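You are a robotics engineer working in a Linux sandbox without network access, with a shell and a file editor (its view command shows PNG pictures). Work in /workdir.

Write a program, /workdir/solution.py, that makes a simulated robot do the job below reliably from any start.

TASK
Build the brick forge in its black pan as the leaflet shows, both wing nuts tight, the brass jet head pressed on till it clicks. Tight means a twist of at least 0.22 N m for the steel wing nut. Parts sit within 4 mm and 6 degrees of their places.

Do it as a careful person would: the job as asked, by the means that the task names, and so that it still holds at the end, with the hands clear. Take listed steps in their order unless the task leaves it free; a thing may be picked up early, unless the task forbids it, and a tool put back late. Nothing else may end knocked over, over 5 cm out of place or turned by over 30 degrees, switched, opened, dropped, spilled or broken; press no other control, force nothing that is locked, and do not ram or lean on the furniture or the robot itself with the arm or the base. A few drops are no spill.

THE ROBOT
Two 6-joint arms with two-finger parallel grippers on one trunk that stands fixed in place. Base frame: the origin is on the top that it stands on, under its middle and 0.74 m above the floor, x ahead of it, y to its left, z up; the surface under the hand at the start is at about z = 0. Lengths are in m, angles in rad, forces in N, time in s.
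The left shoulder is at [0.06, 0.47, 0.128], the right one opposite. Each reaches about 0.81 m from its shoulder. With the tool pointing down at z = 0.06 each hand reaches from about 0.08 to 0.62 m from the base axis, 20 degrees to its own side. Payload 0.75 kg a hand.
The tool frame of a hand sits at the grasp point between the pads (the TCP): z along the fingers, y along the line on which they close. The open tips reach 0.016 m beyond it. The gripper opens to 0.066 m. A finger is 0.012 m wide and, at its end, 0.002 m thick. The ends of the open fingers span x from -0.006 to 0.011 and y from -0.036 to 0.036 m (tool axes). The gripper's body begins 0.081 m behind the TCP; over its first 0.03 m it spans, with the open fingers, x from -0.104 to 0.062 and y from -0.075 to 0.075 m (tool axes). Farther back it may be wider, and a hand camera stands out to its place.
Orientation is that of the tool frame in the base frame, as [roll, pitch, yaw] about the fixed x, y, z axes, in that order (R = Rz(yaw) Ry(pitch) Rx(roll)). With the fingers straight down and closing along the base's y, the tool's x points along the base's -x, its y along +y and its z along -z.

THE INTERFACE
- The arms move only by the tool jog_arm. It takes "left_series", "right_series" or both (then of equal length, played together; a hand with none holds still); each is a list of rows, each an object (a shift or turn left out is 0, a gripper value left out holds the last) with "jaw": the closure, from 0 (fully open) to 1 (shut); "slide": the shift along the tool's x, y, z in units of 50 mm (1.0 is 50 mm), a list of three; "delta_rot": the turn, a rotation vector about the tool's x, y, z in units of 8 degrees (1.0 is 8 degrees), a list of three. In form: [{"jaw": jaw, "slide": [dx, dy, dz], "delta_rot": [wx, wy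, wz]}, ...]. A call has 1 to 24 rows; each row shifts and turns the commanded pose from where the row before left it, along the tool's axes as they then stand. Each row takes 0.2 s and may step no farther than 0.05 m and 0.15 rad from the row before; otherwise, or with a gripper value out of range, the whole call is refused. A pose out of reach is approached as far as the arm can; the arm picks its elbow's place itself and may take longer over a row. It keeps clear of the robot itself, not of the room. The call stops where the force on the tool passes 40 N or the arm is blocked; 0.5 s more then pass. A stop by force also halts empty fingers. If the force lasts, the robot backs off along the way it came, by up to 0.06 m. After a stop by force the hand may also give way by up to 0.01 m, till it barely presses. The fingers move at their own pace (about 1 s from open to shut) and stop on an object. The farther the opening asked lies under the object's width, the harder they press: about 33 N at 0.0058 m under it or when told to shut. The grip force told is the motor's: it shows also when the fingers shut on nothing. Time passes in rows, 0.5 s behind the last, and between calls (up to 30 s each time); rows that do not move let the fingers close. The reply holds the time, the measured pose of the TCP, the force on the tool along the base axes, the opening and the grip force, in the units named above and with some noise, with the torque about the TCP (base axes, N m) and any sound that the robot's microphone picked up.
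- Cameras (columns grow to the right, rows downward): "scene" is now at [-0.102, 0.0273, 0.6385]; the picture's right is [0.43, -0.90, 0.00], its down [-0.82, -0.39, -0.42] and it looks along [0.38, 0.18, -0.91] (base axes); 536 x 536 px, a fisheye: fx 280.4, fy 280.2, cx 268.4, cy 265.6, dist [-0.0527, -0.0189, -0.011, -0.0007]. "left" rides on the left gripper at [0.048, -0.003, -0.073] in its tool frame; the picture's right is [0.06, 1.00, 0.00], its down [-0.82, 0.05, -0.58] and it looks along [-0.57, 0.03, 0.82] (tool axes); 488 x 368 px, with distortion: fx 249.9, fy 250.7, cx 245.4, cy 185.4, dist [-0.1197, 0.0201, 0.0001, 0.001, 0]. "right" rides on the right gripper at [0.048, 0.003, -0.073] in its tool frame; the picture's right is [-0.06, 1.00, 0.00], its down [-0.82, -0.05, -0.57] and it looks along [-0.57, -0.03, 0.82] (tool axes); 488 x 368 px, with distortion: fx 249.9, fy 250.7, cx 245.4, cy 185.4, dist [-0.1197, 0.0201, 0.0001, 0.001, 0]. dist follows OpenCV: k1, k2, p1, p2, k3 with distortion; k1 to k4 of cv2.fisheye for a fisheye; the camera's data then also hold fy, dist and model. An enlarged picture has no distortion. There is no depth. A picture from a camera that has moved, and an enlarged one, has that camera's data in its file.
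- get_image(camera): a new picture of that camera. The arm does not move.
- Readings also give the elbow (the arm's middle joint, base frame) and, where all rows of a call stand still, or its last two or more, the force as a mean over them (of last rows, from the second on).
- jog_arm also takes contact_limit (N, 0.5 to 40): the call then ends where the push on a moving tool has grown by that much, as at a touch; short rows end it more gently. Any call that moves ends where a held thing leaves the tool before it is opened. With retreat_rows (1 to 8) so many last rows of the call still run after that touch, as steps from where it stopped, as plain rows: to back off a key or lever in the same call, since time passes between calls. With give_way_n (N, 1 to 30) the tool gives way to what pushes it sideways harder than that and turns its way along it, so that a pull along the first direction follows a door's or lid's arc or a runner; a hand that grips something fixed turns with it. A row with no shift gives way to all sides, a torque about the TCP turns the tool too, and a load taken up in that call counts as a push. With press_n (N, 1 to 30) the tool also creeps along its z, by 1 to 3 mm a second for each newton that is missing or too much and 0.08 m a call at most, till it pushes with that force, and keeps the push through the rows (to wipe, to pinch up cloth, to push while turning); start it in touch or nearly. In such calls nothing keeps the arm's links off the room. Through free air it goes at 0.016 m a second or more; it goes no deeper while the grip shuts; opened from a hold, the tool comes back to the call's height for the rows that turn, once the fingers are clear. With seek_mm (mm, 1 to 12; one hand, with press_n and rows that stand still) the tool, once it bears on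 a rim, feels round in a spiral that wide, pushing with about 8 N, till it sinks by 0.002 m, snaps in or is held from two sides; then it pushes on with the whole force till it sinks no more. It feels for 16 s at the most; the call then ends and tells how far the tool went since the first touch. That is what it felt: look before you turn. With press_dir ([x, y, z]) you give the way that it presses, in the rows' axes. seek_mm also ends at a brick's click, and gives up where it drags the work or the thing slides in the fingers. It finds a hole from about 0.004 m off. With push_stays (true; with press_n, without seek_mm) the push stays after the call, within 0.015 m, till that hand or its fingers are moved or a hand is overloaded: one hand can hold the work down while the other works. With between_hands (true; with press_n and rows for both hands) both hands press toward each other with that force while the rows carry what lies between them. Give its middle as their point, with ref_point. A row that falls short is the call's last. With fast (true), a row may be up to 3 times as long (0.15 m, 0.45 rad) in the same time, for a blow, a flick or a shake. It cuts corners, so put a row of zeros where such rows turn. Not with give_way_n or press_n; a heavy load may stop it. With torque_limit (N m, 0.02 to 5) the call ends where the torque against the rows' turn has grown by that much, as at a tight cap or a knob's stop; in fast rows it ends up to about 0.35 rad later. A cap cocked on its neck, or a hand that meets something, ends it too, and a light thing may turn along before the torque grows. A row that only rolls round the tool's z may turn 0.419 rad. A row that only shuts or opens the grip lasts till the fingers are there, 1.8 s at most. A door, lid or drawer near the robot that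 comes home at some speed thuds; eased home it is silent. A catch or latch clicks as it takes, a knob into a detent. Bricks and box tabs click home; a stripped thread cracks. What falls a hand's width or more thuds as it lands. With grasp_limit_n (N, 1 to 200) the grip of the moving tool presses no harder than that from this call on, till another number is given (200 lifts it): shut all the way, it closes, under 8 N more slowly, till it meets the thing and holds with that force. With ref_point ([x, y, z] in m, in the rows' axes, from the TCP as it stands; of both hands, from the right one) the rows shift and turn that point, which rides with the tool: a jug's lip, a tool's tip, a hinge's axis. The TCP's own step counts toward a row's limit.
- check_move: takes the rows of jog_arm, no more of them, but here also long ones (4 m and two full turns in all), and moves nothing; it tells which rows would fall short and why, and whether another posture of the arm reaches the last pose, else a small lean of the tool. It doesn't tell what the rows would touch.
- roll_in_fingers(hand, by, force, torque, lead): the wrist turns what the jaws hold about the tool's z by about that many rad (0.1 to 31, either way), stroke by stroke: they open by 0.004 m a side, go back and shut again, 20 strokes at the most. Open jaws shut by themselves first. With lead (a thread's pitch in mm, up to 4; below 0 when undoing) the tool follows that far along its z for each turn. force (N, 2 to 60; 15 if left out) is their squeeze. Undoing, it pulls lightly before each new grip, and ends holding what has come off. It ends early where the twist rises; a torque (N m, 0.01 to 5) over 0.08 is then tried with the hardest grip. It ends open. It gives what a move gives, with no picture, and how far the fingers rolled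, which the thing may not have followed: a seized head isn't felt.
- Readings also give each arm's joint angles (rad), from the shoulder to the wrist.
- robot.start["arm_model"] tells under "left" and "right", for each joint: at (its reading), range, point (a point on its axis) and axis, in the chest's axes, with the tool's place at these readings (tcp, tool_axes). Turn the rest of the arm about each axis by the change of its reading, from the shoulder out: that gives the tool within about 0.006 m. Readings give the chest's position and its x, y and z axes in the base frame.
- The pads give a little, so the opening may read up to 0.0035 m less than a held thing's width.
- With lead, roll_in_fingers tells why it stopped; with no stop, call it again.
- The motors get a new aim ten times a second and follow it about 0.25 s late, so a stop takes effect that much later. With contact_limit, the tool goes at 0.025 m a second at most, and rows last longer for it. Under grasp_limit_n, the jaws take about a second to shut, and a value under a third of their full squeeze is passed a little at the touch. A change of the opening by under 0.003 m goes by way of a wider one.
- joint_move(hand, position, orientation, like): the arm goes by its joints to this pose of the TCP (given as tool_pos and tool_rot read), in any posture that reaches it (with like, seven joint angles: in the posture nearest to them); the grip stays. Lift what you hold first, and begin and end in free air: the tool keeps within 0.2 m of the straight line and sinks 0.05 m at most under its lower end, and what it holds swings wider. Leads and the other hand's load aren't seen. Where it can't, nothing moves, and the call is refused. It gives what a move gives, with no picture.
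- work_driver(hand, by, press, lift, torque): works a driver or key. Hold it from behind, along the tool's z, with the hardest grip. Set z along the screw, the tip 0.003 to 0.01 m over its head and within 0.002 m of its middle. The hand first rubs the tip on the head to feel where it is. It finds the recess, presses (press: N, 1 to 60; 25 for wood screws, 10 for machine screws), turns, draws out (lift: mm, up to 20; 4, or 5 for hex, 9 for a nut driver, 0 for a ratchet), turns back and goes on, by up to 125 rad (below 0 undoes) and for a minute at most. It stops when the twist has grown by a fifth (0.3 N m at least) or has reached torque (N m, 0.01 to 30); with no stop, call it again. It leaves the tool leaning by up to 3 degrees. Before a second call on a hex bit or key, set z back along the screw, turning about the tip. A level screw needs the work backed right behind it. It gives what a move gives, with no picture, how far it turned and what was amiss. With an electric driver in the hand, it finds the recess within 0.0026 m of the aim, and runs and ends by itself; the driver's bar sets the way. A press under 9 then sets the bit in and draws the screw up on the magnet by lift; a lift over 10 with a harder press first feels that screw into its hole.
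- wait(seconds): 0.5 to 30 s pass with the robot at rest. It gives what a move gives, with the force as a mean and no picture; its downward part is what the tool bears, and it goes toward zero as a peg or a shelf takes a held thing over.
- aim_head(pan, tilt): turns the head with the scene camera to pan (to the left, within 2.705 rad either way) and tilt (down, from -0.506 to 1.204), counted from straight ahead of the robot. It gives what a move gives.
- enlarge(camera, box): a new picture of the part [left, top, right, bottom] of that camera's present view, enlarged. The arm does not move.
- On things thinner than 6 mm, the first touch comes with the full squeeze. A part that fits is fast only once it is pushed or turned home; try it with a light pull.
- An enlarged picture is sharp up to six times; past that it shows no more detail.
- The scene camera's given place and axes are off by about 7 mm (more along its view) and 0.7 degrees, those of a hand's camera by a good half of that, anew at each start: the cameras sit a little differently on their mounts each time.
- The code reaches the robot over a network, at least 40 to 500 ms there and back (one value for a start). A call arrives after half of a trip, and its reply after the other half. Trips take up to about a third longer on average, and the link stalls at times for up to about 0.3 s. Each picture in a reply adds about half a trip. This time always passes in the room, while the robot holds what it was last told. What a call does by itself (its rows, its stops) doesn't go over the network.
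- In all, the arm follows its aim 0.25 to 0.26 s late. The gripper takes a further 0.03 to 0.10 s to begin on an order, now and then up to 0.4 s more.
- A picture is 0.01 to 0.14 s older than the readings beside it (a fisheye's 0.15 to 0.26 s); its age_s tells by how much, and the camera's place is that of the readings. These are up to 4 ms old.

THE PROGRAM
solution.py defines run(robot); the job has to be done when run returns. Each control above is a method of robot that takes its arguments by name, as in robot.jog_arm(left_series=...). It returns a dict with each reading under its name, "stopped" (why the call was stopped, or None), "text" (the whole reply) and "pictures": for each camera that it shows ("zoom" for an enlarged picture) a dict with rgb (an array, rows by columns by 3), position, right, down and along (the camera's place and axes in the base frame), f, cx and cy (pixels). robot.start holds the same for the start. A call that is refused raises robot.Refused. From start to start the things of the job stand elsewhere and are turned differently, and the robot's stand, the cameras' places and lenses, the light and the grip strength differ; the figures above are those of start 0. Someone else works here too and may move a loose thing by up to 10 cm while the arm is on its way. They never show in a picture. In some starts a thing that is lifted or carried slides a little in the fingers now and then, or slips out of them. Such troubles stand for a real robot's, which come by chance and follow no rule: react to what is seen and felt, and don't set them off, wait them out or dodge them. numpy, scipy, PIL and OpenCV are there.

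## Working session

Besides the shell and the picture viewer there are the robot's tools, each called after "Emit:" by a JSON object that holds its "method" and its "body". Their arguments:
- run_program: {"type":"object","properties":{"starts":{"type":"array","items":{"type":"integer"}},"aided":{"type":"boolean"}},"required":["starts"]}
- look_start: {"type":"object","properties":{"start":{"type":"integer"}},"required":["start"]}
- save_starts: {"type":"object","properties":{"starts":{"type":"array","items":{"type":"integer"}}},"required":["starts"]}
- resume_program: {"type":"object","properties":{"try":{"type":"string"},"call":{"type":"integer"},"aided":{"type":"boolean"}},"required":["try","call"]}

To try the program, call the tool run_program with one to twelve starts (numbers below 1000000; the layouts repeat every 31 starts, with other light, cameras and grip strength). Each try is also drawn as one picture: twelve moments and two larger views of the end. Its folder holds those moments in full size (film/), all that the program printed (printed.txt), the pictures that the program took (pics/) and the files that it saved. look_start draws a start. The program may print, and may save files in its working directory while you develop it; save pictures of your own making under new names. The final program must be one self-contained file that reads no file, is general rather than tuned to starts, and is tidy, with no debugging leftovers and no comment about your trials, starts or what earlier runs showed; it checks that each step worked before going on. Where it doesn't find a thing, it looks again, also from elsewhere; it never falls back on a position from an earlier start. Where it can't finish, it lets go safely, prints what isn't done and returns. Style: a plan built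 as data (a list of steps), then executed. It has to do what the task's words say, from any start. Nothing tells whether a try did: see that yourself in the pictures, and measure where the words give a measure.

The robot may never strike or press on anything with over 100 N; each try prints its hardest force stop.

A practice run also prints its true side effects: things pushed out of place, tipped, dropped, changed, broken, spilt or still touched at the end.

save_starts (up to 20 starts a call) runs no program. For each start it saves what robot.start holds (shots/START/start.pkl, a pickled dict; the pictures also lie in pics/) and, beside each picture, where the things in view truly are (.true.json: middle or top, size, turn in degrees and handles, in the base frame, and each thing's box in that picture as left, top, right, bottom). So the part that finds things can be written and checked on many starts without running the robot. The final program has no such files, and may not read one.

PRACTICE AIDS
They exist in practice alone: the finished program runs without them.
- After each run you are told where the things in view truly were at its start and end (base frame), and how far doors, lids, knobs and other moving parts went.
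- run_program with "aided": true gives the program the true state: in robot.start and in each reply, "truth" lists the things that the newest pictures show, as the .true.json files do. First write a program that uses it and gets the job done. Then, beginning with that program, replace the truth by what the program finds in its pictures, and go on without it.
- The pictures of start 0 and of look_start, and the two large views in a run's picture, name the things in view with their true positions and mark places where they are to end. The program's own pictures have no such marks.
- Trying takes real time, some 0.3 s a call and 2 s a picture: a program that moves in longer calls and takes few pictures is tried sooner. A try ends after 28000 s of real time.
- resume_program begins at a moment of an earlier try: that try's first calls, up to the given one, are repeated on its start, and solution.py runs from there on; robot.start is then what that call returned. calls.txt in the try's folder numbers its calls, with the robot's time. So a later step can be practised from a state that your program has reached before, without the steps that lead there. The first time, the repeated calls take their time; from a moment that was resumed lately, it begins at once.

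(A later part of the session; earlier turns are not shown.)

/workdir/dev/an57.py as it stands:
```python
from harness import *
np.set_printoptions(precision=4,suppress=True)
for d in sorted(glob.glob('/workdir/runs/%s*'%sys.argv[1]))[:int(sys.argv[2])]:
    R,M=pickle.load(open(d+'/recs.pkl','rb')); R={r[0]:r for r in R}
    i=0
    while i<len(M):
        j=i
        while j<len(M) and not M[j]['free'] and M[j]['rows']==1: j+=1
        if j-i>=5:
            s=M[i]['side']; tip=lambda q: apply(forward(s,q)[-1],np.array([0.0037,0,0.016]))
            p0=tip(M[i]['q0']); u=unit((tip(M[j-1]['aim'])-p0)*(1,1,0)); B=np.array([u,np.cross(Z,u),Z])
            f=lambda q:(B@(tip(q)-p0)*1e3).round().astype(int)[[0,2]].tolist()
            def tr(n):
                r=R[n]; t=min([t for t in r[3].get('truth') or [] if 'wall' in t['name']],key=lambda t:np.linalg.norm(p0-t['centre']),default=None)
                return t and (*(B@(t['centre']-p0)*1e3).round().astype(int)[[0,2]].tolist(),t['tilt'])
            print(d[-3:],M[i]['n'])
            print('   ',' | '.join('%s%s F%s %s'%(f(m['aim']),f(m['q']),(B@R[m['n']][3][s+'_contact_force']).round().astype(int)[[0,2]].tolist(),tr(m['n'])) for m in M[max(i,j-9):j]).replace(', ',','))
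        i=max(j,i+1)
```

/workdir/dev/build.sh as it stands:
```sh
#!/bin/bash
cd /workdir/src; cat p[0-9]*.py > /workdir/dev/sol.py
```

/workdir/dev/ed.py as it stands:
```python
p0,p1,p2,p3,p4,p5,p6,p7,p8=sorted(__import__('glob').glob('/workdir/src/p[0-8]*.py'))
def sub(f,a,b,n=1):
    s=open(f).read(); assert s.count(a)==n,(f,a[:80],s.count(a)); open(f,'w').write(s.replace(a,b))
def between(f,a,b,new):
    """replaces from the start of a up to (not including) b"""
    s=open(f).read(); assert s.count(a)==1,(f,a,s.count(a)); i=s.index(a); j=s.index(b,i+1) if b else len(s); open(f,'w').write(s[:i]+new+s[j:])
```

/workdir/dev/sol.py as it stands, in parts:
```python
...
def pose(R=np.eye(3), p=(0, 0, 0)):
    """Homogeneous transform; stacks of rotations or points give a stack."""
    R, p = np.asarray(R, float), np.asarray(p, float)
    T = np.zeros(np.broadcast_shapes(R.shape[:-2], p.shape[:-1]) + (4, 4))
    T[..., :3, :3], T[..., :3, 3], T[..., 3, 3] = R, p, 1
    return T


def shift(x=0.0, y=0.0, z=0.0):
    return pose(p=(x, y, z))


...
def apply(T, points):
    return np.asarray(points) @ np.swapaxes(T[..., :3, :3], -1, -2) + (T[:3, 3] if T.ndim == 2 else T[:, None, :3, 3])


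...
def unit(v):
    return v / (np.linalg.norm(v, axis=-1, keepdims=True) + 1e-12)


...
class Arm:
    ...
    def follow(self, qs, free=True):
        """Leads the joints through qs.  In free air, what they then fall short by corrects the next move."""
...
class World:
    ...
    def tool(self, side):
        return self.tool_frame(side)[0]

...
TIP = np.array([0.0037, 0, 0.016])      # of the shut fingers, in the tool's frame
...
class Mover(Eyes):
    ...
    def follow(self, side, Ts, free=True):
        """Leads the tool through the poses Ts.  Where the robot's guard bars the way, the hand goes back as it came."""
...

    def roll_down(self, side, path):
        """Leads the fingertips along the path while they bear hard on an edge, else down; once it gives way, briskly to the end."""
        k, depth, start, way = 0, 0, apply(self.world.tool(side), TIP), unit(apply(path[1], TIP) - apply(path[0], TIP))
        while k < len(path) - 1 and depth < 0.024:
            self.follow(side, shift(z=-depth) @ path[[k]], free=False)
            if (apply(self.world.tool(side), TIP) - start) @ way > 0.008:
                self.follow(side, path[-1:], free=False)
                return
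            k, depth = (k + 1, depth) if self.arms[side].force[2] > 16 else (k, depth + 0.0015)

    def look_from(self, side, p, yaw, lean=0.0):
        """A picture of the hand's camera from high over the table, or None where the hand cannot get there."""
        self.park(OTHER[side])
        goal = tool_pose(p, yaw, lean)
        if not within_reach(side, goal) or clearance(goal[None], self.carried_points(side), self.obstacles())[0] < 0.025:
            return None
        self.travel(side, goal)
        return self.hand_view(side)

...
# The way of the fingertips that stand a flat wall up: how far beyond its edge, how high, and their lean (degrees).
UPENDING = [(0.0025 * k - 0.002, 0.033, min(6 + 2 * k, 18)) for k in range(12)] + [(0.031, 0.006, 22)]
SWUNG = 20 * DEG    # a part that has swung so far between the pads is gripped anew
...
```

Emit:
{"method": "run_program", "body": {"starts": [322,325,326,329,330,331], "aided": true}}

```text
start 322: the program ran to its end; ended at 142 s after 71 calls; force stops 0; side effects: none; picture: runs/058_start322/film.png
truly, at the start (base frame, m): orange hearth tile middle [0.401, 0.181, 0.013], turned -13.0 degrees; back wall brick middle [0.272, 0.212, 0.043], turned -174.0 degrees; long wall brick middle [0.096, 0.246, 0.043], turned -55.0 degrees; long wall brick middle [0.233, 0.462, 0.043], turned -160.0 degrees; orange door brick middle [0.181, -0.113, 0.028], turned -31.0 degrees; forge roof middle [0.376, -0.197, 0.031], turned -4.0 degrees; burner tube middle [0.196, -0.23, 0.058], turned 42.0 degrees; steel wing nut middle [0.151, 0.092, 0.013], turned -102.0 degrees; steel wing nut middle [0.382, 0.437, 0.013], turned -8.0 degrees; brass jet head middle [0.404, -0.366, 0.027], turned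 -167.0 degrees; leaflet middle [0.62, -0.286, 0.133], turned -93.0 degrees
truly, at the end (base frame, m): orange hearth tile middle [0.401, 0.181, 0.013], turned -13.0 degrees; back wall brick middle [0.27, 0.219, 0.043], turned 179.0 degrees; long wall brick middle [0.096, 0.246, 0.043], turned -55.0 degrees; long wall brick middle [0.233, 0.462, 0.043], turned -160.0 degrees; orange door brick middle [0.181, -0.113, 0.028], turned -31.0 degrees; forge roof middle [0.376, -0.197, 0.031], turned -4.0 degrees; burner tube middle [0.196, -0.23, 0.058], turned 42.0 degrees; steel wing nut middle [0.151, 0.092, 0.013], turned -102.0 degrees; steel wing nut middle [0.382, 0.437, 0.013], turned -8.0 degrees; brass jet head middle [0.404, -0.366, 0.027], turned -167.0 degrees
[71] back wall xe 0.031 k 0 cost 1.27 tilt 6 -> ([0.27, 0.219, 0.043], 179.0, 0)
cpu 30 sim 141 calls 71 wall 18:00:49-18:04:35

start 325: the program ran to its end; ended at 242 s after 182 calls; force stops 1, the hardest at 47 N; side effects: none; picture: runs/058_start325/film.png
truly, at the start (base frame, m): orange hearth tile middle [0.138, 0.095, 0.013], turned 78.0 degrees; back wall brick middle [0.395, 0.298, 0.043], turned 10.0 degrees; long wall brick middle [0.222, 0.279, 0.043], turned -144.0 degrees; long wall brick middle [0.526, 0.289, 0.043], turned -14.0 degrees; orange door brick middle [0.17, -0.199, 0.028], turned 177.0 degrees; forge roof middle [0.38, -0.138, 0.031], turned 0.0 degrees; burner tube middle [0.392, -0.351, 0.058], turned 80.0 degrees; steel wing nut middle [0.525, 0.142, 0.013], turned -40.0 degrees; steel wing nut middle [0.361, 0.417, 0.013], turned -151.0 degrees; brass jet head middle [0.148, -0.263, 0.027], turned -30.0 degrees; leaflet middle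 [0.621, -0.215, 0.133], turned -89.0 degrees
truly, at the end (base frame, m): orange hearth tile middle [0.138, 0.095, 0.013], turned 78.0 degrees; back wall brick middle [0.398, 0.286, 0.043], turned 9.0 degrees; long wall brick middle [0.222, 0.279, 0.043], turned -144.0 degrees; long wall brick middle [0.58, 0.275, 0.016], turned -14.0 degrees; orange door brick middle [0.17, -0.199, 0.028], turned 177.0 degrees; forge roof middle [0.38, -0.138, 0.031], turned 0.0 degrees; burner tube middle [0.392, -0.351, 0.058], turned 80.0 degrees; steel wing nut middle [0.525, 0.142, 0.013], turned -40.0 degrees; steel wing nut middle [0.361, 0.417, 0.013], turned -151.0 degrees; brass jet head middle [0.148, -0.263, 0.027], turned -30.0 degrees
[74] trouble the left arm was stopped in row 1 (left hand): the force on the tool passed its limit at 47 N (the r
[140] second wall xe 0.031 k 0 cost 2.41 tilt 31 -> ([0.579, 0.275, 0.016], -14.0, 90)
[182] second wall xe 0.035 k 1 cost 2.54 tilt 30 -> ([0.58, 0.275, 0.016], -14.0, 90)
cpu 46 sim 241 calls 182 wall 18:00:49-18:07:04

start 326: the program ran to its end; ended at 272 s after 167 calls; force stops 0; side effects: none; picture: runs/058_start326/film.png
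truly, at the start (base frame, m): orange hearth tile middle [0.355, 0.293, 0.013], turned -93.0 degrees; back wall brick middle [0.546, 0.198, 0.043], turned 12.0 degrees; long wall brick middle [0.165, 0.071, 0.043], turned -130.0 degrees; long wall brick middle [0.06, 0.211, 0.043], turned -89.0 degrees; orange door brick middle [0.172, -0.266, 0.028], turned 61.0 degrees; forge roof middle [0.374, -0.256, 0.031], turned -168.0 degrees; burner tube middle [0.428, -0.408, 0.058], turned -164.0 degrees; steel wing nut middle [0.256, 0.381, 0.013], turned -172.0 degrees; steel wing nut middle [0.282, 0.155, 0.013], turned 103.0 degrees; brass jet head middle [0.159, -0.341, 0.027], turned 132.0 degrees; leaflet middle [0.611, -0.331, 0.133], turned -90.0 degrees
truly, at the end (base frame, m): orange hearth tile middle [0.355, 0.293, 0.013], turned -93.0 degrees; back wall brick middle [0.546, 0.198, 0.043], turned 12.0 degrees; long wall brick middle [0.166, 0.067, 0.043], turned -133.0 degrees; long wall brick middle [0.061, 0.214, 0.043], turned -87.0 degrees; orange door brick middle [0.172, -0.266, 0.028], turned 61.0 degrees; forge roof middle [0.374, -0.256, 0.031], turned -168.0 degrees; burner tube middle [0.428, -0.408, 0.058], turned -164.0 degrees; steel wing nut middle [0.256, 0.381, 0.013], turned -172.0 degrees; steel wing nut middle [0.282, 0.155, 0.013], turned 103.0 degrees; brass jet head middle [0.159, -0.341, 0.027], turned 132.0 degrees; leaflet middle [0.611, -0.331, 0.133], turned -90.0 degrees
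[79] second wall xe 0.027 k 0 cost 1.00 tilt 6 -> ([0.13, 0.028, 0.016], 40.0, 90)
[115] second wall xe 0.031 k 1 cost 1.00 tilt 6 -> ([0.166, 0.067, 0.043], -133.0, 0)
[155] first wall xe 0.035 k 0 cost 1.72 tilt 21 -> ([0.061, 0.214, 0.043], -87.0, 0)
cpu 66 sim 269 calls 167 wall 18:01:06-18:07:39

start 329: the program ran to its end; ended at 280 s after 172 calls; force stops 0; side effects: none; picture: runs/058_start329/film.png
truly, at the start (base frame, m): orange hearth tile middle [0.365, 0.152, 0.013], turned 79.0 degrees; back wall brick middle [0.32, 0.431, 0.043], turned -7.0 degrees; long wall brick middle [0.27, 0.303, 0.043], turned -102.0 degrees; long wall brick middle [0.527, 0.231, 0.043], turned 45.0 degrees; orange door brick middle [0.192, -0.064, 0.028], turned -145.0 degrees; forge roof middle [0.4, -0.285, 0.031], turned -90.0 degrees; burner tube middle [0.318, -0.43, 0.058], turned 178.0 degrees; steel wing nut middle [0.161, 0.084, 0.013], turned 112.0 degrees; steel wing nut middle [0.037, 0.186, 0.013], turned -135.0 degrees; brass jet head middle [0.202, -0.219, 0.027], turned 84.0 degrees; leaflet middle [0.619, -0.234, 0.133], turned -93.0 degrees
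truly, at the end (base frame, m): 
[75] back wall xe 0.035 k 0 cost 1.00 tilt 6 -> ([0.327, 0.49, 0.024], -7.0, 102)
[115] second wall xe 0.027 k 0 cost 1.00 tilt 6 -> ([0.27, 0.303, 0.043], -102.0, 0)
[172] first wall xe 0.031 k 0 cost 1.00 tilt 6 -> ([0.527, 0.231, 0.043], 45.0, 0)
cpu 72 sim 279 calls 172 wall 18:00:46-18:07:39

start 330: the program ran to its end; ended at 177 s after 112 calls; force stops 1, the hardest at 55 N; side effects: none; picture: runs/058_start330/film.png
truly, at the start (base frame, m): orange hearth tile middle [0.422, 0.326, 0.013], turned 173.0 degrees; back wall brick middle [0.606, 0.062, 0.043], turned -124.0 degrees; long wall brick middle [0.562, 0.243, 0.043], turned 156.0 degrees; long wall brick middle [0.262, 0.224, 0.043], turned 158.0 degrees; orange door brick middle [0.14, -0.344, 0.028], turned 4.0 degrees; forge roof middle [0.391, -0.286, 0.031], turned 93.0 degrees; burner tube middle [0.202, -0.18, 0.058], turned -75.0 degrees; steel wing nut middle [0.307, 0.388, 0.013], turned 178.0 degrees; steel wing nut middle [0.213, 0.007, 0.013], turned -86.0 degrees; brass jet head middle [0.34, -0.127, 0.027], turned -15.0 degrees; leaflet middle [0.611, -0.253, 0.133], turned -88.0 degrees
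truly, at the end (base frame, m): orange hearth tile middle [0.422, 0.326, 0.013], turned 173.0 degrees; back wall brick middle [0.606, 0.062, 0.043], turned -124.0 degrees; long wall brick middle [0.562, 0.243, 0.043], turned 156.0 degrees; long wall brick middle [0.209, 0.245, 0.016], turned 157.0 degrees; orange door brick middle [0.14, -0.344, 0.028], turned 4.0 degrees; forge roof middle [0.391, -0.286, 0.031], turned 93.0 degrees; burner tube middle [0.202, -0.18, 0.058], turned -75.0 degrees; steel wing nut middle [0.307, 0.388, 0.013], turned 178.0 degrees; steel wing nut middle [0.213, 0.007, 0.013], turned -86.0 degrees; brass jet head middle [0.34, -0.127, 0.027], turned -15.0 degrees
[68] trouble the left arm was stopped in row 1 (left hand): the force on the tool passed its limit at 55 N (the r
[112] second wall xe 0.031 k 1 cost 1.00 tilt 6 -> ([0.209, 0.245, 0.016], 157.0, 90)
cpu 38 sim 177 calls 112 wall 18:00:49-18:05:42

start 331: the program ran to its end; ended at 230 s after 177 calls; force stops 1, the hardest at 50 N; side effects: none; picture: runs/058_start331/film.png
truly, at the start (base frame, m): orange hearth tile middle [0.099, 0.114, 0.013], turned -67.0 degrees; back wall brick middle [0.405, 0.322, 0.043], turned -57.0 degrees; long wall brick middle [0.265, 0.329, 0.043], turned -61.0 degrees; long wall brick middle [0.584, 0.252, 0.043], turned -153.0 degrees; orange door brick middle [0.135, -0.154, 0.028], turned -33.0 degrees; forge roof middle [0.355, -0.136, 0.031], turned -13.0 degrees; burner tube middle [0.033, -0.146, 0.058], turned 24.0 degrees; steel wing nut middle [0.105, 0.202, 0.013], turned 155.0 degrees; steel wing nut middle [0.074, 0.294, 0.013], turned 111.0 degrees; brass jet head middle [0.418, -0.404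, 0.027], turned -32.0 degrees
truly, at the end (base frame, m): orange hearth tile middle [0.099, 0.114, 0.013], turned -67.0 degrees; back wall brick middle [0.495, 0.381, 0.043], turned -56.0 degrees; long wall brick middle [0.289, 0.286, 0.016], turned -61.0 degrees; long wall brick middle [0.584, 0.252, 0.043], turned -153.0 degrees; orange door brick middle [0.135, -0.154, 0.028], turned -33.0 degrees; forge roof middle [0.355, -0.136, 0.031], turned -13.0 degrees; burner tube middle [0.033, -0.146, 0.058], turned 24.0 degrees; steel wing nut middle [0.105, 0.202, 0.013], turned 155.0 degrees; steel wing nut middle [0.074, 0.294, 0.013], turned 111.0 degrees; brass jet head middle [0.418, -0.404, 0.027], turned -32.0 degrees
[95] back wall xe 0.035 k 0 cost 1.30 tilt 6 -> ([0.495, 0.381, 0.043], -56.0, 180)
[115] trouble the tile has been moved
[162] trouble the left arm was stopped in row 1 (left hand): the force on the tool passed its limit at 50 N (the r
cpu 49 sim 229 calls 177 wall 18:01:05-18:07:07
```

```bash
cd /workdir/dev; sed -i 's/M\[max(i,j-9):j\]/M[max(i,j-5):j]/; s/j-i>=5/j-i>=4/' an57.py; python an57.py 058 6
```

```text
322 57
    [3,-5][3,0] F[-5,14] (-36,-14,87) | [3,-6][6,0] F[-1,17] (-35,-11,83) | [5,-6][7,0] F[-5,14] (-34,-10,80) | [5,-8][9,0] F[-1,20] (-32,-8,77) | [34,-24][33,-25] F[-4,0] (9,11,0)
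325 58
    [11,-13][1,-4] F[-3,19] (-40,-18,90) | [14,-13][1,-4] F[-5,18] (-39,-17,89) | [17,-14][8,-5] F[0,18] (-35,-10,78) | [19,-14][11,-6] F[-1,18] (-32,-6,71) | [31,-29][22,-16] F[0,-3] (-1,9,0)
325 114
    [11,-18][3,-1] F[-7,9] (-43,-13,90) | [11,-19][3,-2] F[6,19] (-43,-13,90) | [14,-19][3,-1] F[-2,18] (-43,-13,90) | [16,-19][9,-5] F[-4,5] (-43,-13,90) | [35,-25][34,-26] F[-6,-3] (-43,-13,90)
325 154
    [13,-19][5,-2] F[3,20] (-44,-13,90) | [16,-19][5,-2] F[-3,17] (-44,-13,90) | [18,-19][8,-4] F[2,15] (-44,-13,90) | [18,-20][16,-20] F[-1,2] (-44,-13,90) | [38,-24][37,-25] F[-5,-2] (-44,-13,90)
326 58
    [12,-9][3,-1] F[-4,7] (-39,-18,90) | [12,-11][4,-2] F[0,17] (-39,-18,90) | [15,-11][4,-2] F[-2,18] (-39,-18,90) | [17,-11][16,-11] F[0,2] (-39,-18,90) | [28,-26][28,-25] F[-2,2] (-39,-18,90)
326 92
    [14,-13][-1,-2] F[-6,16] (-38,-19,89) | [14,-14][0,-2] F[-4,18] (-38,-17,87) | [16,-14][2,-2] F[-5,20] (-37,-15,85) | [19,-14][10,-4] F[-2,17] (-31,-6,70) | [31,-28][34,-25] F[0,1] (8,9,9)
326 141
    [3,-6][3,-1] F[-5,17] (-42,-16,85) | [5,-6][6,-1] F[-4,15] (-40,-13,80) | [5,-7][7,-2] F[-3,22] (-40,-12,79) | [8,-7][9,-2] F[-4,17] (-38,-10,76) | [37,-28][36,-27] F[-4,-1] (7,8,0)
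329 61
    [3,-5][2,-1] F[-3,20] (-36,-15,92) | [5,-5][5,-2] F[-2,14] (-34,-11,100) | [5,-7][6,-2] F[-1,24] (-33,-10,100) | [7,-7][7,-2] F[-5,20] (-32,-9,102) | [35,-25][35,-26] F[-3,0] None
329 101
    [3,-5][1,0] F[-5,14] None | [3,-6][2,0] F[-3,22] None | [5,-6][5,0] F[-5,17] None | [8,-6][8,-1] F[-3,17] None | [28,-24][28,-25] F[-3,0] None
329 143
    [20,-18][0,-1] F[-3,17] None | [22,-18][0,-2] F[-5,18] None | [24,-18][3,-2] F[-4,18] None | [27,-18][31,-15] F[1,4] None | [32,-27][33,-25] F[1,2] None
330 53
    [9,-9][1,-2] F[2,26] (-41,-16,90) | [11,-9][0,-2] F[-4,24] (-41,-16,90) | [14,-9][5,-2] F[-4,17] (-38,-11,98) | [16,-9][9,-3] F[1,22] (-34,-5,107) | [28,-26][11,-3] F[-1,-1] (-38,-14,93)
330 95
    [8,-6][4,-2] F[-2,10] (-39,-17,90) | [8,-8][4,-3] F[2,24] (-39,-17,90) | [11,-8][4,-3] F[-1,20] (-39,-17,90) | [13,-8][13,-7] F[-1,1] (-38,-17,90) | [34,-25][36,-25] F[-1,1] (-38,-17,90)
331 79
    [2,-8][5,0] F[-3,12] (-37,-12,97) | [3,-9][5,-1] F[-1,19] (-37,-12,97) | [5,-9][7,0] F[-6,14] (-36,-10,101) | [5,-10][9,-1] F[-1,19] (-33,-7,105) | [38,-25][39,-26] F[-6,0] (14,10,180)
331 145
    [13,-10][3,0] F[-1,26] (-37,-18,90) | [16,-9][8,0] F[-3,17] (-34,-12,81) | [18,-9][9,-1] F[-2,22] (-33,-11,79) | [21,-9][12,-2] F[0,22] (-30,-7,73) | [35,-24][15,-1] F[0,2] (-31,-18,90)
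```

```bash
cd /workdir/dev; cat > e59.py <<'EOF'
from ed import *
between(p7,"    def roll_down(self","    def look_from(self",'''    def roll_down(self, side, path):
        """Leads the fingertips along the path while they bear hard on an edge, else down; once it gives way, briskly to the end."""
        k, depth, start, stride = 0, 0, apply(self.world.tool(side), TIP), apply(path[1], TIP) - apply(path[0], TIP)
        while k < len(path) - 1 and depth < 0.024:
            self.follow(side, shift(z=-depth) @ path[[k]], free=False)
            told, gone = np.array([k * stride, apply(self.world.tool(side), TIP) - start]) @ unit(stride)
            if gone > 0.008:
                self.follow(side, pose(p=np.clip(told - gone, 0, 0.01) * unit(stride)) @ path[-1:], free=False)
                return
            k, depth = (k + 1, depth) if self.arms[side].force[2] > 16 else (k, depth + 0.0015)

''')
sub(p7,"[(0.031, 0.006, 22)]","[(0.033, 0.007, 22)]")
EOF
python e59.py; cd ..; bash dev/build.sh; cp dev/sol.py solution.py; python -c "
import solution as s, numpy as np
print(s.apply(np.eye(4), s.TIP), s.unit(s.TIP))"; python -m pyflakes solution.py 2>&1 | head; cp -r src dev/src_059; cp dev/sol.py dev/sol_059.py
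```

```text
[0.0037 0.     0.016 ] [0.22530421 0.         0.97428847]
python3.13: No module named pyflakes
```

Emit:
{"method": "run_program", "body": {"starts": [333,334,335,336,337,338,339,340,341,342,343,344]}}

```text
start 333: the program ran to its end; ended at 1315 s after 852 calls; force stops 0; side effects: none; picture: runs/059_start333/film.png
truly, at the start (base frame, m): orange hearth tile middle [0.435, 0.491, 0.013], turned -86.0 degrees; back wall brick middle [0.586, 0.064, 0.043], turned -67.0 degrees; long wall brick middle [0.371, 0.173, 0.043], turned -67.0 degrees; long wall brick middle [0.258, 0.281, 0.043], turned -102.0 degrees; orange door brick middle [0.206, -0.031, 0.028], turned 76.0 degrees; forge roof middle [0.364, -0.197, 0.031], turned -173.0 degrees; burner tube middle [0.129, -0.228, 0.058], turned 124.0 degrees; steel wing nut middle [0.055, 0.193, 0.013], turned 44.0 degrees; steel wing nut middle [0.176, 0.045, 0.013], turned -177.0 degrees; brass jet head middle [0.134, -0.325, 0.027], turned 40.0 degrees; leaflet middle [0.61, -0.276, 0.133], turned -89.0 degrees
truly, at the end (base frame, m): orange hearth tile middle [0.369, 0.001, 0.041], turned -90.0 degrees; back wall brick middle [0.461, 0.001, 0.071], turned -90.0 degrees; long wall brick middle [0.37, -0.047, 0.07], turned 90.0 degrees; long wall brick middle [0.37, 0.048, 0.07], turned -90.0 degrees; orange door brick middle [0.275, -0.001, 0.056], turned 90.0 degrees; forge roof middle [0.388, 0.001, 0.143], turned 90.0 degrees; burner tube middle [0.388, 0.001, 0.179], turned 130.0 degrees; steel wing nut middle [0.386, 0.089, 0.153], turned 102.0 degrees; steel wing nut middle [0.386, -0.089, 0.152], turned -90.0 degrees; brass jet head middle [0.388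, 0.001, 0.248], turned 19.0 degrees
press the jet head on: the jet head does not sit in the hand as it did
The forge is built.

start 334: the program ran to its end; ended at 1765 s after 1058 calls; force stops 0; side effects: none; picture: runs/059_start334/film.png
truly, at the start (base frame, m): orange hearth tile middle [0.151, 0.093, 0.013], turned -153.0 degrees; back wall brick middle [0.433, 0.2, 0.043], turned -18.0 degrees; long wall brick middle [0.295, 0.307, 0.043], turned -107.0 degrees; long wall brick middle [0.51, 0.403, 0.043], turned 30.0 degrees; orange door brick middle [0.219, -0.046, 0.028], turned -130.0 degrees; forge roof middle [0.362, -0.317, 0.031], turned -87.0 degrees; burner tube middle [0.085, -0.351, 0.058], turned -78.0 degrees; steel wing nut middle [0.33, 0.121, 0.013], turned 146.0 degrees; steel wing nut middle [0.215, 0.236, 0.013], turned -166.0 degrees; brass jet head middle [0.182, -0.258, 0.015], turned -131.0 degrees
truly, at the end (base frame, m): orange hearth tile middle [0.369, 0.001, 0.041], turned -90.0 degrees; back wall brick middle [0.463, 0.0, 0.071], turned -90.0 degrees; long wall brick middle [0.37, 0.047, 0.07], turned -90.0 degrees; long wall brick middle [0.369, -0.047, 0.07], turned 90.0 degrees; orange door brick middle [0.275, 0.001, 0.056], turned -90.0 degrees; forge roof middle [0.388, 0.0, 0.143], turned -90.0 degrees; burner tube middle [0.388, 0.0, 0.179], turned -73.0 degrees; steel wing nut middle [0.386, -0.089, 0.152], turned -95.0 degrees; steel wing nut middle [0.386, 0.089, 0.153], turned -81.0 degrees; brass jet head middle [0.388, 0.0, 0.248], turned 33.0 degrees; leaflet middle [0.613, -0.34, 0.133], turned -92.0 degrees
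stand the door in its slot: the left arm was stopped in row 1 (left hand): the held thing left the tool; the commanded pose is now the measured one
stand the door in its slot: the right arm was stopped in row 1 (right hand): the held thing left the tool; the commanded pose is now the measured one
The forge is built.

start 335: the program ran to its end; ended at 934 s after 706 calls; force stops 0; side effects: none; picture: runs/059_start335/film.png
truly, at the start (base frame, m): orange hearth tile middle [0.36, 0.196, 0.013], turned 35.0 degrees; back wall brick middle [0.532, 0.042, 0.043], turned -70.0 degrees; long wall brick middle [0.541, 0.208, 0.043], turned 157.0 degrees; long wall brick middle [0.346, 0.448, 0.043], turned -79.0 degrees; orange door brick middle [0.107, -0.26, 0.028], turned 1.0 degrees; forge roof middle [0.376, -0.237, 0.031], turned 79.0 degrees; burner tube middle [0.413, -0.457, 0.058], turned 124.0 degrees; steel wing nut middle [0.182, 0.083, 0.013], turned 102.0 degrees; steel wing nut middle [0.115, 0.252, 0.013], turned 131.0 degrees; brass jet head middle [0.264, -0.503, 0.027], turned 57.0 degrees; leaflet middle [0.621, -0.29, 0.133], turned -90.0 degrees
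truly, at the end (base frame, m): orange hearth tile middle [0.369, 0.001, 0.041], turned 90.0 degrees; back wall brick middle [0.463, -0.001, 0.071], turned -90.0 degrees; long wall brick middle [0.37, 0.048, 0.07], turned -90.0 degrees; long wall brick middle [0.369, -0.047, 0.07], turned -90.0 degrees; orange door brick middle [0.273, -0.001, 0.056], turned -90.0 degrees; forge roof middle [0.388, 0.001, 0.143], turned 90.0 degrees; burner tube middle [0.388, 0.0, 0.179], turned -61.0 degrees; steel wing nut middle [0.386, -0.089, 0.152], turned 88.0 degrees; steel wing nut middle [0.386, 0.089, 0.153], turned -79.0 degrees; brass jet head middle [0.388, 0.0, 0.248], turned 23.0 degrees
The forge is built.

start 336: the program ran to its end; ended at 1177 s after 826 calls; force stops 0; side effects: none; picture: runs/059_start336/film.png
truly, at the start (base frame, m): orange hearth tile middle [0.155, 0.086, 0.013], turned -92.0 degrees; back wall brick middle [0.344, 0.167, 0.043], turned -74.0 degrees; long wall brick middle [0.436, 0.23, 0.043], turned 13.0 degrees; long wall brick middle [0.068, 0.253, 0.043], turned 8.0 degrees; orange door brick middle [0.3, -0.572, 0.028], turned 132.0 degrees; forge roof middle [0.389, -0.296, 0.031], turned -78.0 degrees; burner tube middle [0.201, -0.138, 0.058], turned 27.0 degrees; steel wing nut middle [0.503, 0.023, 0.013], turned 58.0 degrees; steel wing nut middle [0.248, 0.292, 0.013], turned 49.0 degrees; brass jet head middle [0.22, -0.423, 0.033], turned -87.0 degrees; leaflet middle [0.632, -0.356, 0.133], turned -90.0 degrees
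truly, at the end (base frame, m): orange hearth tile middle [0.369, -0.05, 0.041], turned -90.0 degrees; back wall brick middle [0.462, -0.049, 0.071], turned -90.0 degrees; long wall brick middle [0.37, -0.098, 0.07], turned -90.0 degrees; long wall brick middle [0.37, -0.003, 0.07], turned 90.0 degrees; orange door brick middle [0.274, -0.05, 0.056], turned -90.0 degrees; forge roof middle [0.388, -0.05, 0.143], turned -90.0 degrees; burner tube middle [0.388, -0.05, 0.179], turned 27.0 degrees; steel wing nut middle [0.387, -0.139, 0.152], turned 99.0 degrees; steel wing nut middle [0.386, 0.039, 0.153], turned 98.0 degrees; brass jet head middle [0.388, -0.05, 0.248], turned 60.0 degrees
The forge is built.

start 337: the program ran to its end; ended at 1454 s after 1161 calls; force stops 5, the hardest at 58 N; side effects: none; picture: runs/059_start337/film.png
truly, at the start (base frame, m): orange hearth tile middle [0.335, 0.239, 0.013], turned -90.0 degrees; back wall brick middle [0.626, 0.153, 0.043], turned -16.0 degrees; long wall brick middle [0.153, 0.035, 0.043], turned 0.0 degrees; long wall brick middle [0.378, 0.373, 0.043], turned 74.0 degrees; orange door brick middle [0.221, 0.026, 0.028], turned -86.0 degrees; forge roof middle [0.393, -0.22, 0.031], turned 91.0 degrees; burner tube middle [0.338, -0.338, 0.015], turned 55.0 degrees; steel wing nut middle [0.087, 0.271, 0.013], turned 29.0 degrees; steel wing nut middle [0.215, 0.236, 0.013], turned -50.0 degrees; brass jet head middle [0.34, -0.406, 0.027], turned 26.0 degrees; leaflet middle [0.604, -0.177, 0.133], turned -89.0 degrees
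truly, at the end (base frame, m): orange hearth tile middle [0.369, 0.051, 0.041], turned -90.0 degrees; back wall brick middle [0.462, 0.05, 0.071], turned -90.0 degrees; long wall brick middle [0.37, 0.003, 0.07], turned 90.0 degrees; long wall brick middle [0.371, 0.097, 0.07], turned 90.0 degrees; orange door brick middle [0.274, 0.049, 0.056], turned -90.0 degrees; forge roof middle [0.387, 0.049, 0.143], turned -91.0 degrees; burner tube middle [0.387, 0.049, 0.179], turned -160.0 degrees; steel wing nut middle [0.386, 0.139, 0.153], turned 104.0 degrees; steel wing nut middle [0.386, -0.039, 0.152], turned -95.0 degrees; brass jet head middle [0.387, 0.049, 0.248], turned 30.0 degrees
start the left wing nut: the first nut does not sit in the hand as it did
start the left wing nut: the first nut is not where it should be
start the right wing nut: the second nut does not sit in the hand as it did
tighten the right wing nut: the open hand met something
put the burner tube in: the right arm was stopped in row 3 (right hand): the force on the tool passed its limit at 44 N (the readings are from after the stop); the commanded pose is now the measured one
put the burner tube in: the right arm was stopped in row 3 (right hand): the force on the tool passed its limit at 48 N (the readings are from after the stop); the commanded pose is now the measured one
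put the burner tube in: the tube lies otherwise than it seemed from afar
put the burner tube in: the right arm was stopped in row 2 (right hand): the force on the tool passed its limit at 41 N (the readings are from after the stop); the commanded pose is now the measured one
press the jet head on: the jet head is not where it should be
The forge is built.

start 338: the program ran to its end; ended at 1193 s after 740 calls; force stops 0; side effects: none; picture: runs/059_start338/film.png
truly, at the start (base frame, m): orange hearth tile middle [0.339, 0.208, 0.013], turned 44.0 degrees; back wall brick middle [0.621, 0.142, 0.043], turned -152.0 degrees; long wall brick middle [0.356, 0.32, 0.043], turned -93.0 degrees; long wall brick middle [0.175, 0.373, 0.043], turned -76.0 degrees; orange door brick middle [0.143, 0.004, 0.028], turned -158.0 degrees; forge roof middle [0.336, -0.235, 0.031], turned 46.0 degrees; burner tube middle [0.129, -0.312, 0.058], turned -176.0 degrees; steel wing nut middle [0.509, 0.345, 0.013], turned -17.0 degrees; steel wing nut middle [0.177, 0.16, 0.013], turned -117.0 degrees; brass jet head middle [0.099, -0.328, 0.015], turned -3.0 degrees; leaflet middle [0.605, -0.232, 0.133], turned -88.0 degrees
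truly, at the end (base frame, m): orange hearth tile middle [0.369, 0.001, 0.041], turned 90.0 degrees; back wall brick middle [0.462, 0.0, 0.071], turned 90.0 degrees; long wall brick middle [0.371, -0.048, 0.07], turned -90.0 degrees; long wall brick middle [0.37, 0.047, 0.07], turned -90.0 degrees; orange door brick middle [0.143, 0.004, 0.028], turned -158.0 degrees; forge roof middle [0.388, 0.0, 0.143], turned 90.0 degrees; burner tube middle [0.388, 0.0, 0.179], turned 57.0 degrees; steel wing nut middle [0.386, -0.089, 0.152], turned 82.0 degrees; steel wing nut middle [0.386, 0.089, 0.153], turned -78.0 degrees; brass jet head middle [0.099, -0.328, 0.015], turned -3.0 degrees
stand the left wall: the left arm was stopped in row 14 (left hand): the held thing left the tool; the commanded pose is now the measured one
press the jet head on: no jet can be reached
press the jet head on: no jet can be reached
press the jet head on: no jet can be reached
press the jet head on: no jet can be reached
press the jet head on: no jet can be reached
press the jet head on: no jet can be reached
press the jet head on: no jet can be reached
press the jet head on: no jet can be reached
Stopped: could not press the jet head on.  Not done: press the jet head on, stand the door in its slot

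start 339: the program ran to its end; ended at 917 s after 735 calls; force stops 0; side effects: none; picture: runs/059_start339/film.png
truly, at the start (base frame, m): orange hearth tile middle [0.596, 0.339, 0.013], turned -122.0 degrees; back wall brick middle [0.461, 0.199, 0.043], turned 134.0 degrees; long wall brick middle [0.037, 0.267, 0.043], turned 57.0 degrees; long wall brick middle [0.246, 0.332, 0.043], turned -119.0 degrees; orange door brick middle [0.128, -0.019, 0.028], turned 32.0 degrees; forge roof middle [0.368, -0.317, 0.031], turned 93.0 degrees; burner tube middle [0.309, -0.175, 0.058], turned 95.0 degrees; steel wing nut middle [0.162, 0.087, 0.013], turned 135.0 degrees; steel wing nut middle [0.165, 0.156, 0.013], turned -134.0 degrees; brass jet head middle [0.217, -0.146, 0.027], turned -114.0 degrees
truly, at the end (base frame, m): orange hearth tile middle [0.37, 0.001, 0.041], turned -90.0 degrees; back wall brick middle [0.462, 0.0, 0.071], turned 90.0 degrees; long wall brick middle [0.37, -0.046, 0.07], turned 90.0 degrees; long wall brick middle [0.371, 0.047, 0.07], turned -90.0 degrees; orange door brick middle [0.275, 0.0, 0.056], turned 90.0 degrees; forge roof middle [0.388, 0.001, 0.143], turned 90.0 degrees; burner tube middle [0.388, 0.001, 0.179], turned 95.0 degrees; steel wing nut middle [0.386, -0.089, 0.152], turned 87.0 degrees; steel wing nut middle [0.386, 0.089, 0.153], turned -78.0 degrees; brass jet head middle [0.388, 0.001, 0.248], turned -111.0 degrees
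The forge is built.

start 340: the program ran to its end; ended at 232 s after 172 calls; force stops 2, the hardest at 40 N; side effects: none; picture: runs/059_start340/film.png
truly, at the start (base frame, m): orange hearth tile middle [0.391, 0.424, 0.013], turned 99.0 degrees; back wall brick middle [0.515, 0.058, 0.043], turned -105.0 degrees; long wall brick middle [0.485, 0.285, 0.043], turned -13.0 degrees; long wall brick middle [0.233, 0.31, 0.043], turned -146.0 degrees; orange door brick middle [0.161, -0.086, 0.028], turned -173.0 degrees; forge roof middle [0.387, -0.305, 0.031], turned 109.0 degrees; burner tube middle [0.346, -0.193, 0.015], turned 120.0 degrees; steel wing nut middle [0.146, 0.199, 0.013], turned -168.0 degrees; steel wing nut middle [0.36, 0.147, 0.013], turned -164.0 degrees; brass jet head middle [0.374, -0.123, 0.027], turned -56.0 degrees; leaflet middle [0.63, -0.262, 0.133], turned -89.0 degrees
truly, at the end (base frame, m): orange hearth tile middle [0.369, -0.001, 0.041], turned 90.0 degrees; back wall brick middle [0.549, 0.015, 0.016], turned -84.0 degrees; long wall brick middle [0.485, 0.285, 0.043], turned -13.0 degrees; long wall brick middle [0.233, 0.31, 0.043], turned -146.0 degrees; orange door brick middle [0.161, -0.086, 0.028], turned -173.0 degrees; forge roof middle [0.387, -0.305, 0.031], turned 109.0 degrees; burner tube middle [0.346, -0.193, 0.015], turned 120.0 degrees; steel wing nut middle [0.146, 0.199, 0.013], turned -168.0 degrees; steel wing nut middle [0.36, 0.147, 0.013], turned -164.0 degrees; brass jet head middle [0.374, -0.123, 0.027], turned -56.0 degrees
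stand the back wall: the left arm was stopped in row 6 (left hand): the force on the tool passed its limit at 40 N (the readings are from after the stop); the commanded pose is now the measured one
stand the back wall: the left arm was stopped in row 5 (left hand): the force on the tool passed its limit at 40 N (the readings are from after the stop); the commanded pose is now the measured one
stand the back wall: the left arm was stopped in row 1 (left hand): the held thing left the tool; the commanded pose is now the measured one
stand the back wall: no back can be reached
stand the back wall: no back can be reached
stand the back wall: no back can be reached
stand the back wall: no back can be reached
stand the back wall: no back can be reached
Stopped: could not stand the back wall.  Not done: stand the back wall, stand the right wall, stand the left wall, lay the roof on, start the left wing nut, run the left wing nut down, start the right wing nut, run the right wing nut down, tighten the right wing nut, tighten the left wing nut, tighten the right wing nut again, put the burner tube in, press the jet head on, stand the door in its slot

start 341: the program ran to its end; ended at 951 s after 704 calls; force stops 0; side effects: none; picture: runs/059_start341/film.png
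truly, at the start (base frame, m): orange hearth tile middle [0.443, 0.178, 0.013], turned 71.0 degrees; back wall brick middle [0.579, 0.315, 0.043], turned -83.0 degrees; long wall brick middle [0.308, 0.299, 0.043], turned -101.0 degrees; long wall brick middle [0.291, 0.393, 0.043], turned -93.0 degrees; orange door brick middle [0.165, 0.109, 0.028], turned 103.0 degrees; forge roof middle [0.355, -0.26, 0.031], turned 173.0 degrees; burner tube middle [0.168, -0.312, 0.058], turned -127.0 degrees; steel wing nut middle [0.117, 0.005, 0.013], turned 21.0 degrees; steel wing nut middle [0.027, 0.262, 0.013], turned -72.0 degrees; brass jet head middle [0.233, -0.058, 0.027], turned -38.0 degrees; leaflet middle [0.601, -0.355, 0.133], turned -91.0 degrees
truly, at the end (base frame, m): orange hearth tile middle [0.369, 0.001, 0.041], turned 90.0 degrees; back wall brick middle [0.463, 0.0, 0.071], turned -90.0 degrees; long wall brick middle [0.37, -0.047, 0.07], turned -90.0 degrees; long wall brick middle [0.371, 0.048, 0.07], turned -90.0 degrees; orange door brick middle [0.274, -0.001, 0.056], turned 90.0 degrees; forge roof middle [0.387, 0.001, 0.143], turned 90.0 degrees; burner tube middle [0.387, 0.001, 0.179], turned -77.0 degrees; steel wing nut middle [0.386, -0.089, 0.152], turned 91.0 degrees; steel wing nut middle [0.386, 0.089, 0.153], turned 99.0 degrees; brass jet head middle [0.387, 0.001, 0.248], turned 19.0 degrees; leaflet middle [0.601, -0.355, 0.133], turned -91.0 degrees
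The forge is built.

start 342: the program ran to its end; ended at 1140 s after 805 calls; force stops 0; side effects: none; picture: runs/059_start342/film.png
truly, at the start (base frame, m): orange hearth tile middle [0.228, 0.119, 0.013], turned -18.0 degrees; back wall brick middle [0.314, 0.414, 0.043], turned -2.0 degrees; long wall brick middle [0.352, 0.29, 0.043], turned -116.0 degrees; long wall brick middle [0.481, 0.213, 0.043], turned -9.0 degrees; orange door brick middle [0.222, -0.06, 0.028], turned 118.0 degrees; forge roof middle [0.358, -0.41, 0.031], turned 176.0 degrees; burner tube middle [0.399, -0.174, 0.058], turned -79.0 degrees; steel wing nut middle [0.144, -0.02, 0.013], turned 84.0 degrees; steel wing nut middle [0.23, 0.254, 0.013], turned -15.0 degrees; brass jet head middle [0.295, -0.236, 0.027], turned -169.0 degrees; leaflet middle [0.599, -0.248, 0.133], turned -95.0 degrees
truly, at the end (base frame, m): orange hearth tile middle [0.369, -0.051, 0.041], turned -90.0 degrees; back wall brick middle [0.462, -0.049, 0.071], turned -90.0 degrees; long wall brick middle [0.37, -0.003, 0.07], turned -90.0 degrees; long wall brick middle [0.37, -0.097, 0.07], turned -90.0 degrees; orange door brick middle [0.274, -0.05, 0.056], turned 90.0 degrees; forge roof middle [0.387, -0.051, 0.143], turned -90.0 degrees; burner tube middle [0.388, -0.051, 0.179], turned -170.0 degrees; steel wing nut middle [0.387, -0.139, 0.152], turned 84.0 degrees; steel wing nut middle [0.386, 0.039, 0.153], turned -87.0 degrees; brass jet head middle [0.387, -0.051, 0.248], turned 101.0 degrees
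The forge is built.

start 343: the program ran to its end; ended at 1302 s after 768 calls; force stops 0; side effects: none; picture: runs/059_start343/film.png
truly, at the start (base frame, m): orange hearth tile middle [0.37, 0.148, 0.012], turned -113.0 degrees; back wall brick middle [0.575, 0.227, 0.043], turned -175.0 degrees; long wall brick middle [0.376, 0.262, 0.043], turned 109.0 degrees; long wall brick middle [0.376, 0.36, 0.043], turned -98.0 degrees; orange door brick middle [0.063, -0.194, 0.028], turned 149.0 degrees; forge roof middle [0.383, -0.214, 0.031], turned 68.0 degrees; burner tube middle [0.145, -0.318, 0.058], turned 54.0 degrees; steel wing nut middle [0.202, 0.22, 0.013], turned 166.0 degrees; steel wing nut middle [0.614, 0.289, 0.013], turned 19.0 degrees; brass jet head middle [0.397, -0.421, 0.027], turned -173.0 degrees; leaflet middle [0.631, -0.279, 0.133], turned -89.0 degrees
truly, at the end (base frame, m): orange hearth tile middle [0.369, 0.0, 0.041], turned 90.0 degrees; back wall brick middle [0.463, 0.0, 0.071], turned 90.0 degrees; long wall brick middle [0.37, -0.047, 0.07], turned 90.0 degrees; long wall brick middle [0.37, 0.047, 0.07], turned -91.0 degrees; orange door brick middle [0.275, 0.001, 0.056], turned -90.0 degrees; forge roof middle [0.387, 0.0, 0.143], turned 89.0 degrees; burner tube middle [0.388, 0.0, 0.179], turned -69.0 degrees; steel wing nut middle [0.386, 0.089, 0.153], turned 102.0 degrees; steel wing nut middle [0.387, -0.089, 0.152], turned -93.0 degrees; brass jet head middle [0.388, 0.0, 0.248], turned 121.0 degrees
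The forge is built.

start 344: the program ran to its end; ended at 1032 s after 766 calls; force stops 0; side effects: none; picture: runs/059_start344/film.png
truly, at the start (base frame, m): orange hearth tile middle [0.324, 0.228, 0.013], turned -36.0 degrees; back wall brick middle [0.299, 0.433, 0.043], turned -114.0 degrees; long wall brick middle [0.503, 0.44, 0.043], turned -85.0 degrees; long wall brick middle [0.56, 0.251, 0.043], turned 40.0 degrees; orange door brick middle [0.092, -0.207, 0.028], turned 103.0 degrees; forge roof middle [0.341, -0.134, 0.031], turned 8.0 degrees; burner tube middle [-0.004, -0.269, 0.058], turned -126.0 degrees; steel wing nut middle [0.173, 0.087, 0.013], turned 129.0 degrees; steel wing nut middle [0.062, 0.131, 0.013], turned -172.0 degrees; brass jet head middle [0.323, -0.336, 0.027], turned 13.0 degrees; leaflet middle [0.578, -0.249, 0.133], turned -88.0 degrees
truly, at the end (base frame, m): orange hearth tile middle [0.319, 0.051, 0.041], turned 90.0 degrees; back wall brick middle [0.412, 0.051, 0.071], turned -90.0 degrees; long wall brick middle [0.32, 0.098, 0.07], turned -90.0 degrees; long wall brick middle [0.32, 0.002, 0.07], turned 90.0 degrees; orange door brick middle [0.225, 0.051, 0.056], turned 90.0 degrees; forge roof middle [0.338, 0.05, 0.143], turned -90.0 degrees; burner tube middle [0.338, 0.05, 0.179], turned -132.0 degrees; steel wing nut middle [0.336, -0.039, 0.152], turned 96.0 degrees; steel wing nut middle [0.336, 0.139, 0.153], turned 98.0 degrees; brass jet head middle [0.338, 0.05, 0.248], turned 10.0 degrees
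stand the door in its slot: the door is not seen in its place
stand the door in its slot: the door is not seen in its place
The forge is built.
```

```bash
cd /workdir; ls runs/059_start340 runs/059_start340/pics | head -80; cut -c1-170 runs/059_start340/calls.txt | sed -n 60,135p
```

```text
runs/059_start340:
calls.txt
film
film.png
pics
printed.txt
solution.py

runs/059_start340/pics:
000_left.json
000_left.png
000_right.json
000_right.png
000_scene.json
000_scene.png
002_scene.json
002_scene.png
011_zoom.json
011_zoom.png
012_zoom.json
012_zoom.png
013_zoom.json
013_zoom.png
014_zoom.json
014_zoom.png
015_zoom.json
015_zoom.png
016_zoom.json
016_zoom.png
020_zoom.json
020_zoom.png
023_zoom.json
023_zoom.png
027_zoom.json
027_zoom.png
035_zoom.json
035_zoom.png
038_zoom.json
038_zoom.png
040_zoom.json
040_zoom.png
045_zoom.json
045_zoom.png
047_zoom.json
047_zoom.png
048_zoom.json
048_zoom.png
050_zoom.json
050_zoom.png
052_zoom.json
052_zoom.png
057_zoom.json
057_zoom.png
058_zoom.json
058_zoom.png
065_zoom.json
065_zoom.png
066_zoom.json
066_zoom.png
070_zoom.json
070_zoom.png
071_zoom.json
071_zoom.png
082_zoom.json
082_zoom.png
083_zoom.json
083_zoom.png
090_zoom.json
090_zoom.png
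091_zoom.json
091_zoom.png
092_zoom.json
092_zoom.png
095_zoom.json
095_zoom.png
097_zoom.json
097_zoom.png
105_zoom.json
105_zoom.png
106_zoom.json
60 110.7 s jog_arm
61 112.0 s jog_arm
62 112.8 s jog_arm
63 115.4 s jog_arm
64 116.2 s jog_arm
65 117.1 s jog_arm
66 118.2 s wait
67 120.2 s jog_arm
68 120.2 s enlarge
69 120.3 s enlarge
70 121.8 s jog_arm
71 123.2 s jog_arm
72 128.6 s jog_arm
73 129.4 s jog_arm
74 130.6 s jog_arm
75 130.6 s enlarge
76 130.8 s enlarge
77 131.2 s enlarge
78 132.5 s jog_arm
79 133.4 s jog_arm
80 133.5 s enlarge
81 135.1 s jog_arm
82 135.1 s enlarge
83 136.6 s jog_arm
84 137.7 s wait
85 138.7 s jog_arm
86 139.5 s jog_arm
87 140.3 s jog_arm
88 141.0 s jog_arm
89 141.1 s enlarge
90 141.2 s enlarge
91 142.9 s jog_arm
92 143.0 s enlarge
93 143.1 s enlarge
94 144.9 s jog_arm
95 146.5 s jog_arm
96 147.5 s wait
97 147.6 s enlarge
98 147.7 s enlarge
99 153.6 s joint_move
100 154.9 s jog_arm
101 156.5 s jog_arm
102 157.6 s wait
103 157.6 s enlarge
104 157.7 s enlarge
105 165.2 s jog_arm
106 165.9 s jog_arm
107 167.7 s jog_arm
108 168.8 s wait
109 170.8 s jog_arm
110 172.0 s jog_arm
111 173.6 s jog_arm
112 174.6 s wait
113 175.4 s joint_move
114 176.4 s jog_arm
115 180.4 s jog_arm
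116 181.2 s jog_arm
117 181.2 s enlarge
118 181.4 s enlarge
119 181.5 s enlarge
120 181.7 s enlarge
121 181.8 s enlarge
122 181.9 s enlarge
123 182.0 s enlarge
124 184.5 s jog_arm
125 188.7 s jog_arm
126 189.9 s jog_arm
127 190.0 s enlarge
128 190.1 s enlarge
129 190.4 s enlarge
130 191.7 s jog_arm
131 191.8 s enlarge
132 193.2 s jog_arm
133 194.0 s jog_arm
134 194.8 s jog_arm
135 194.9 s enlarge
```

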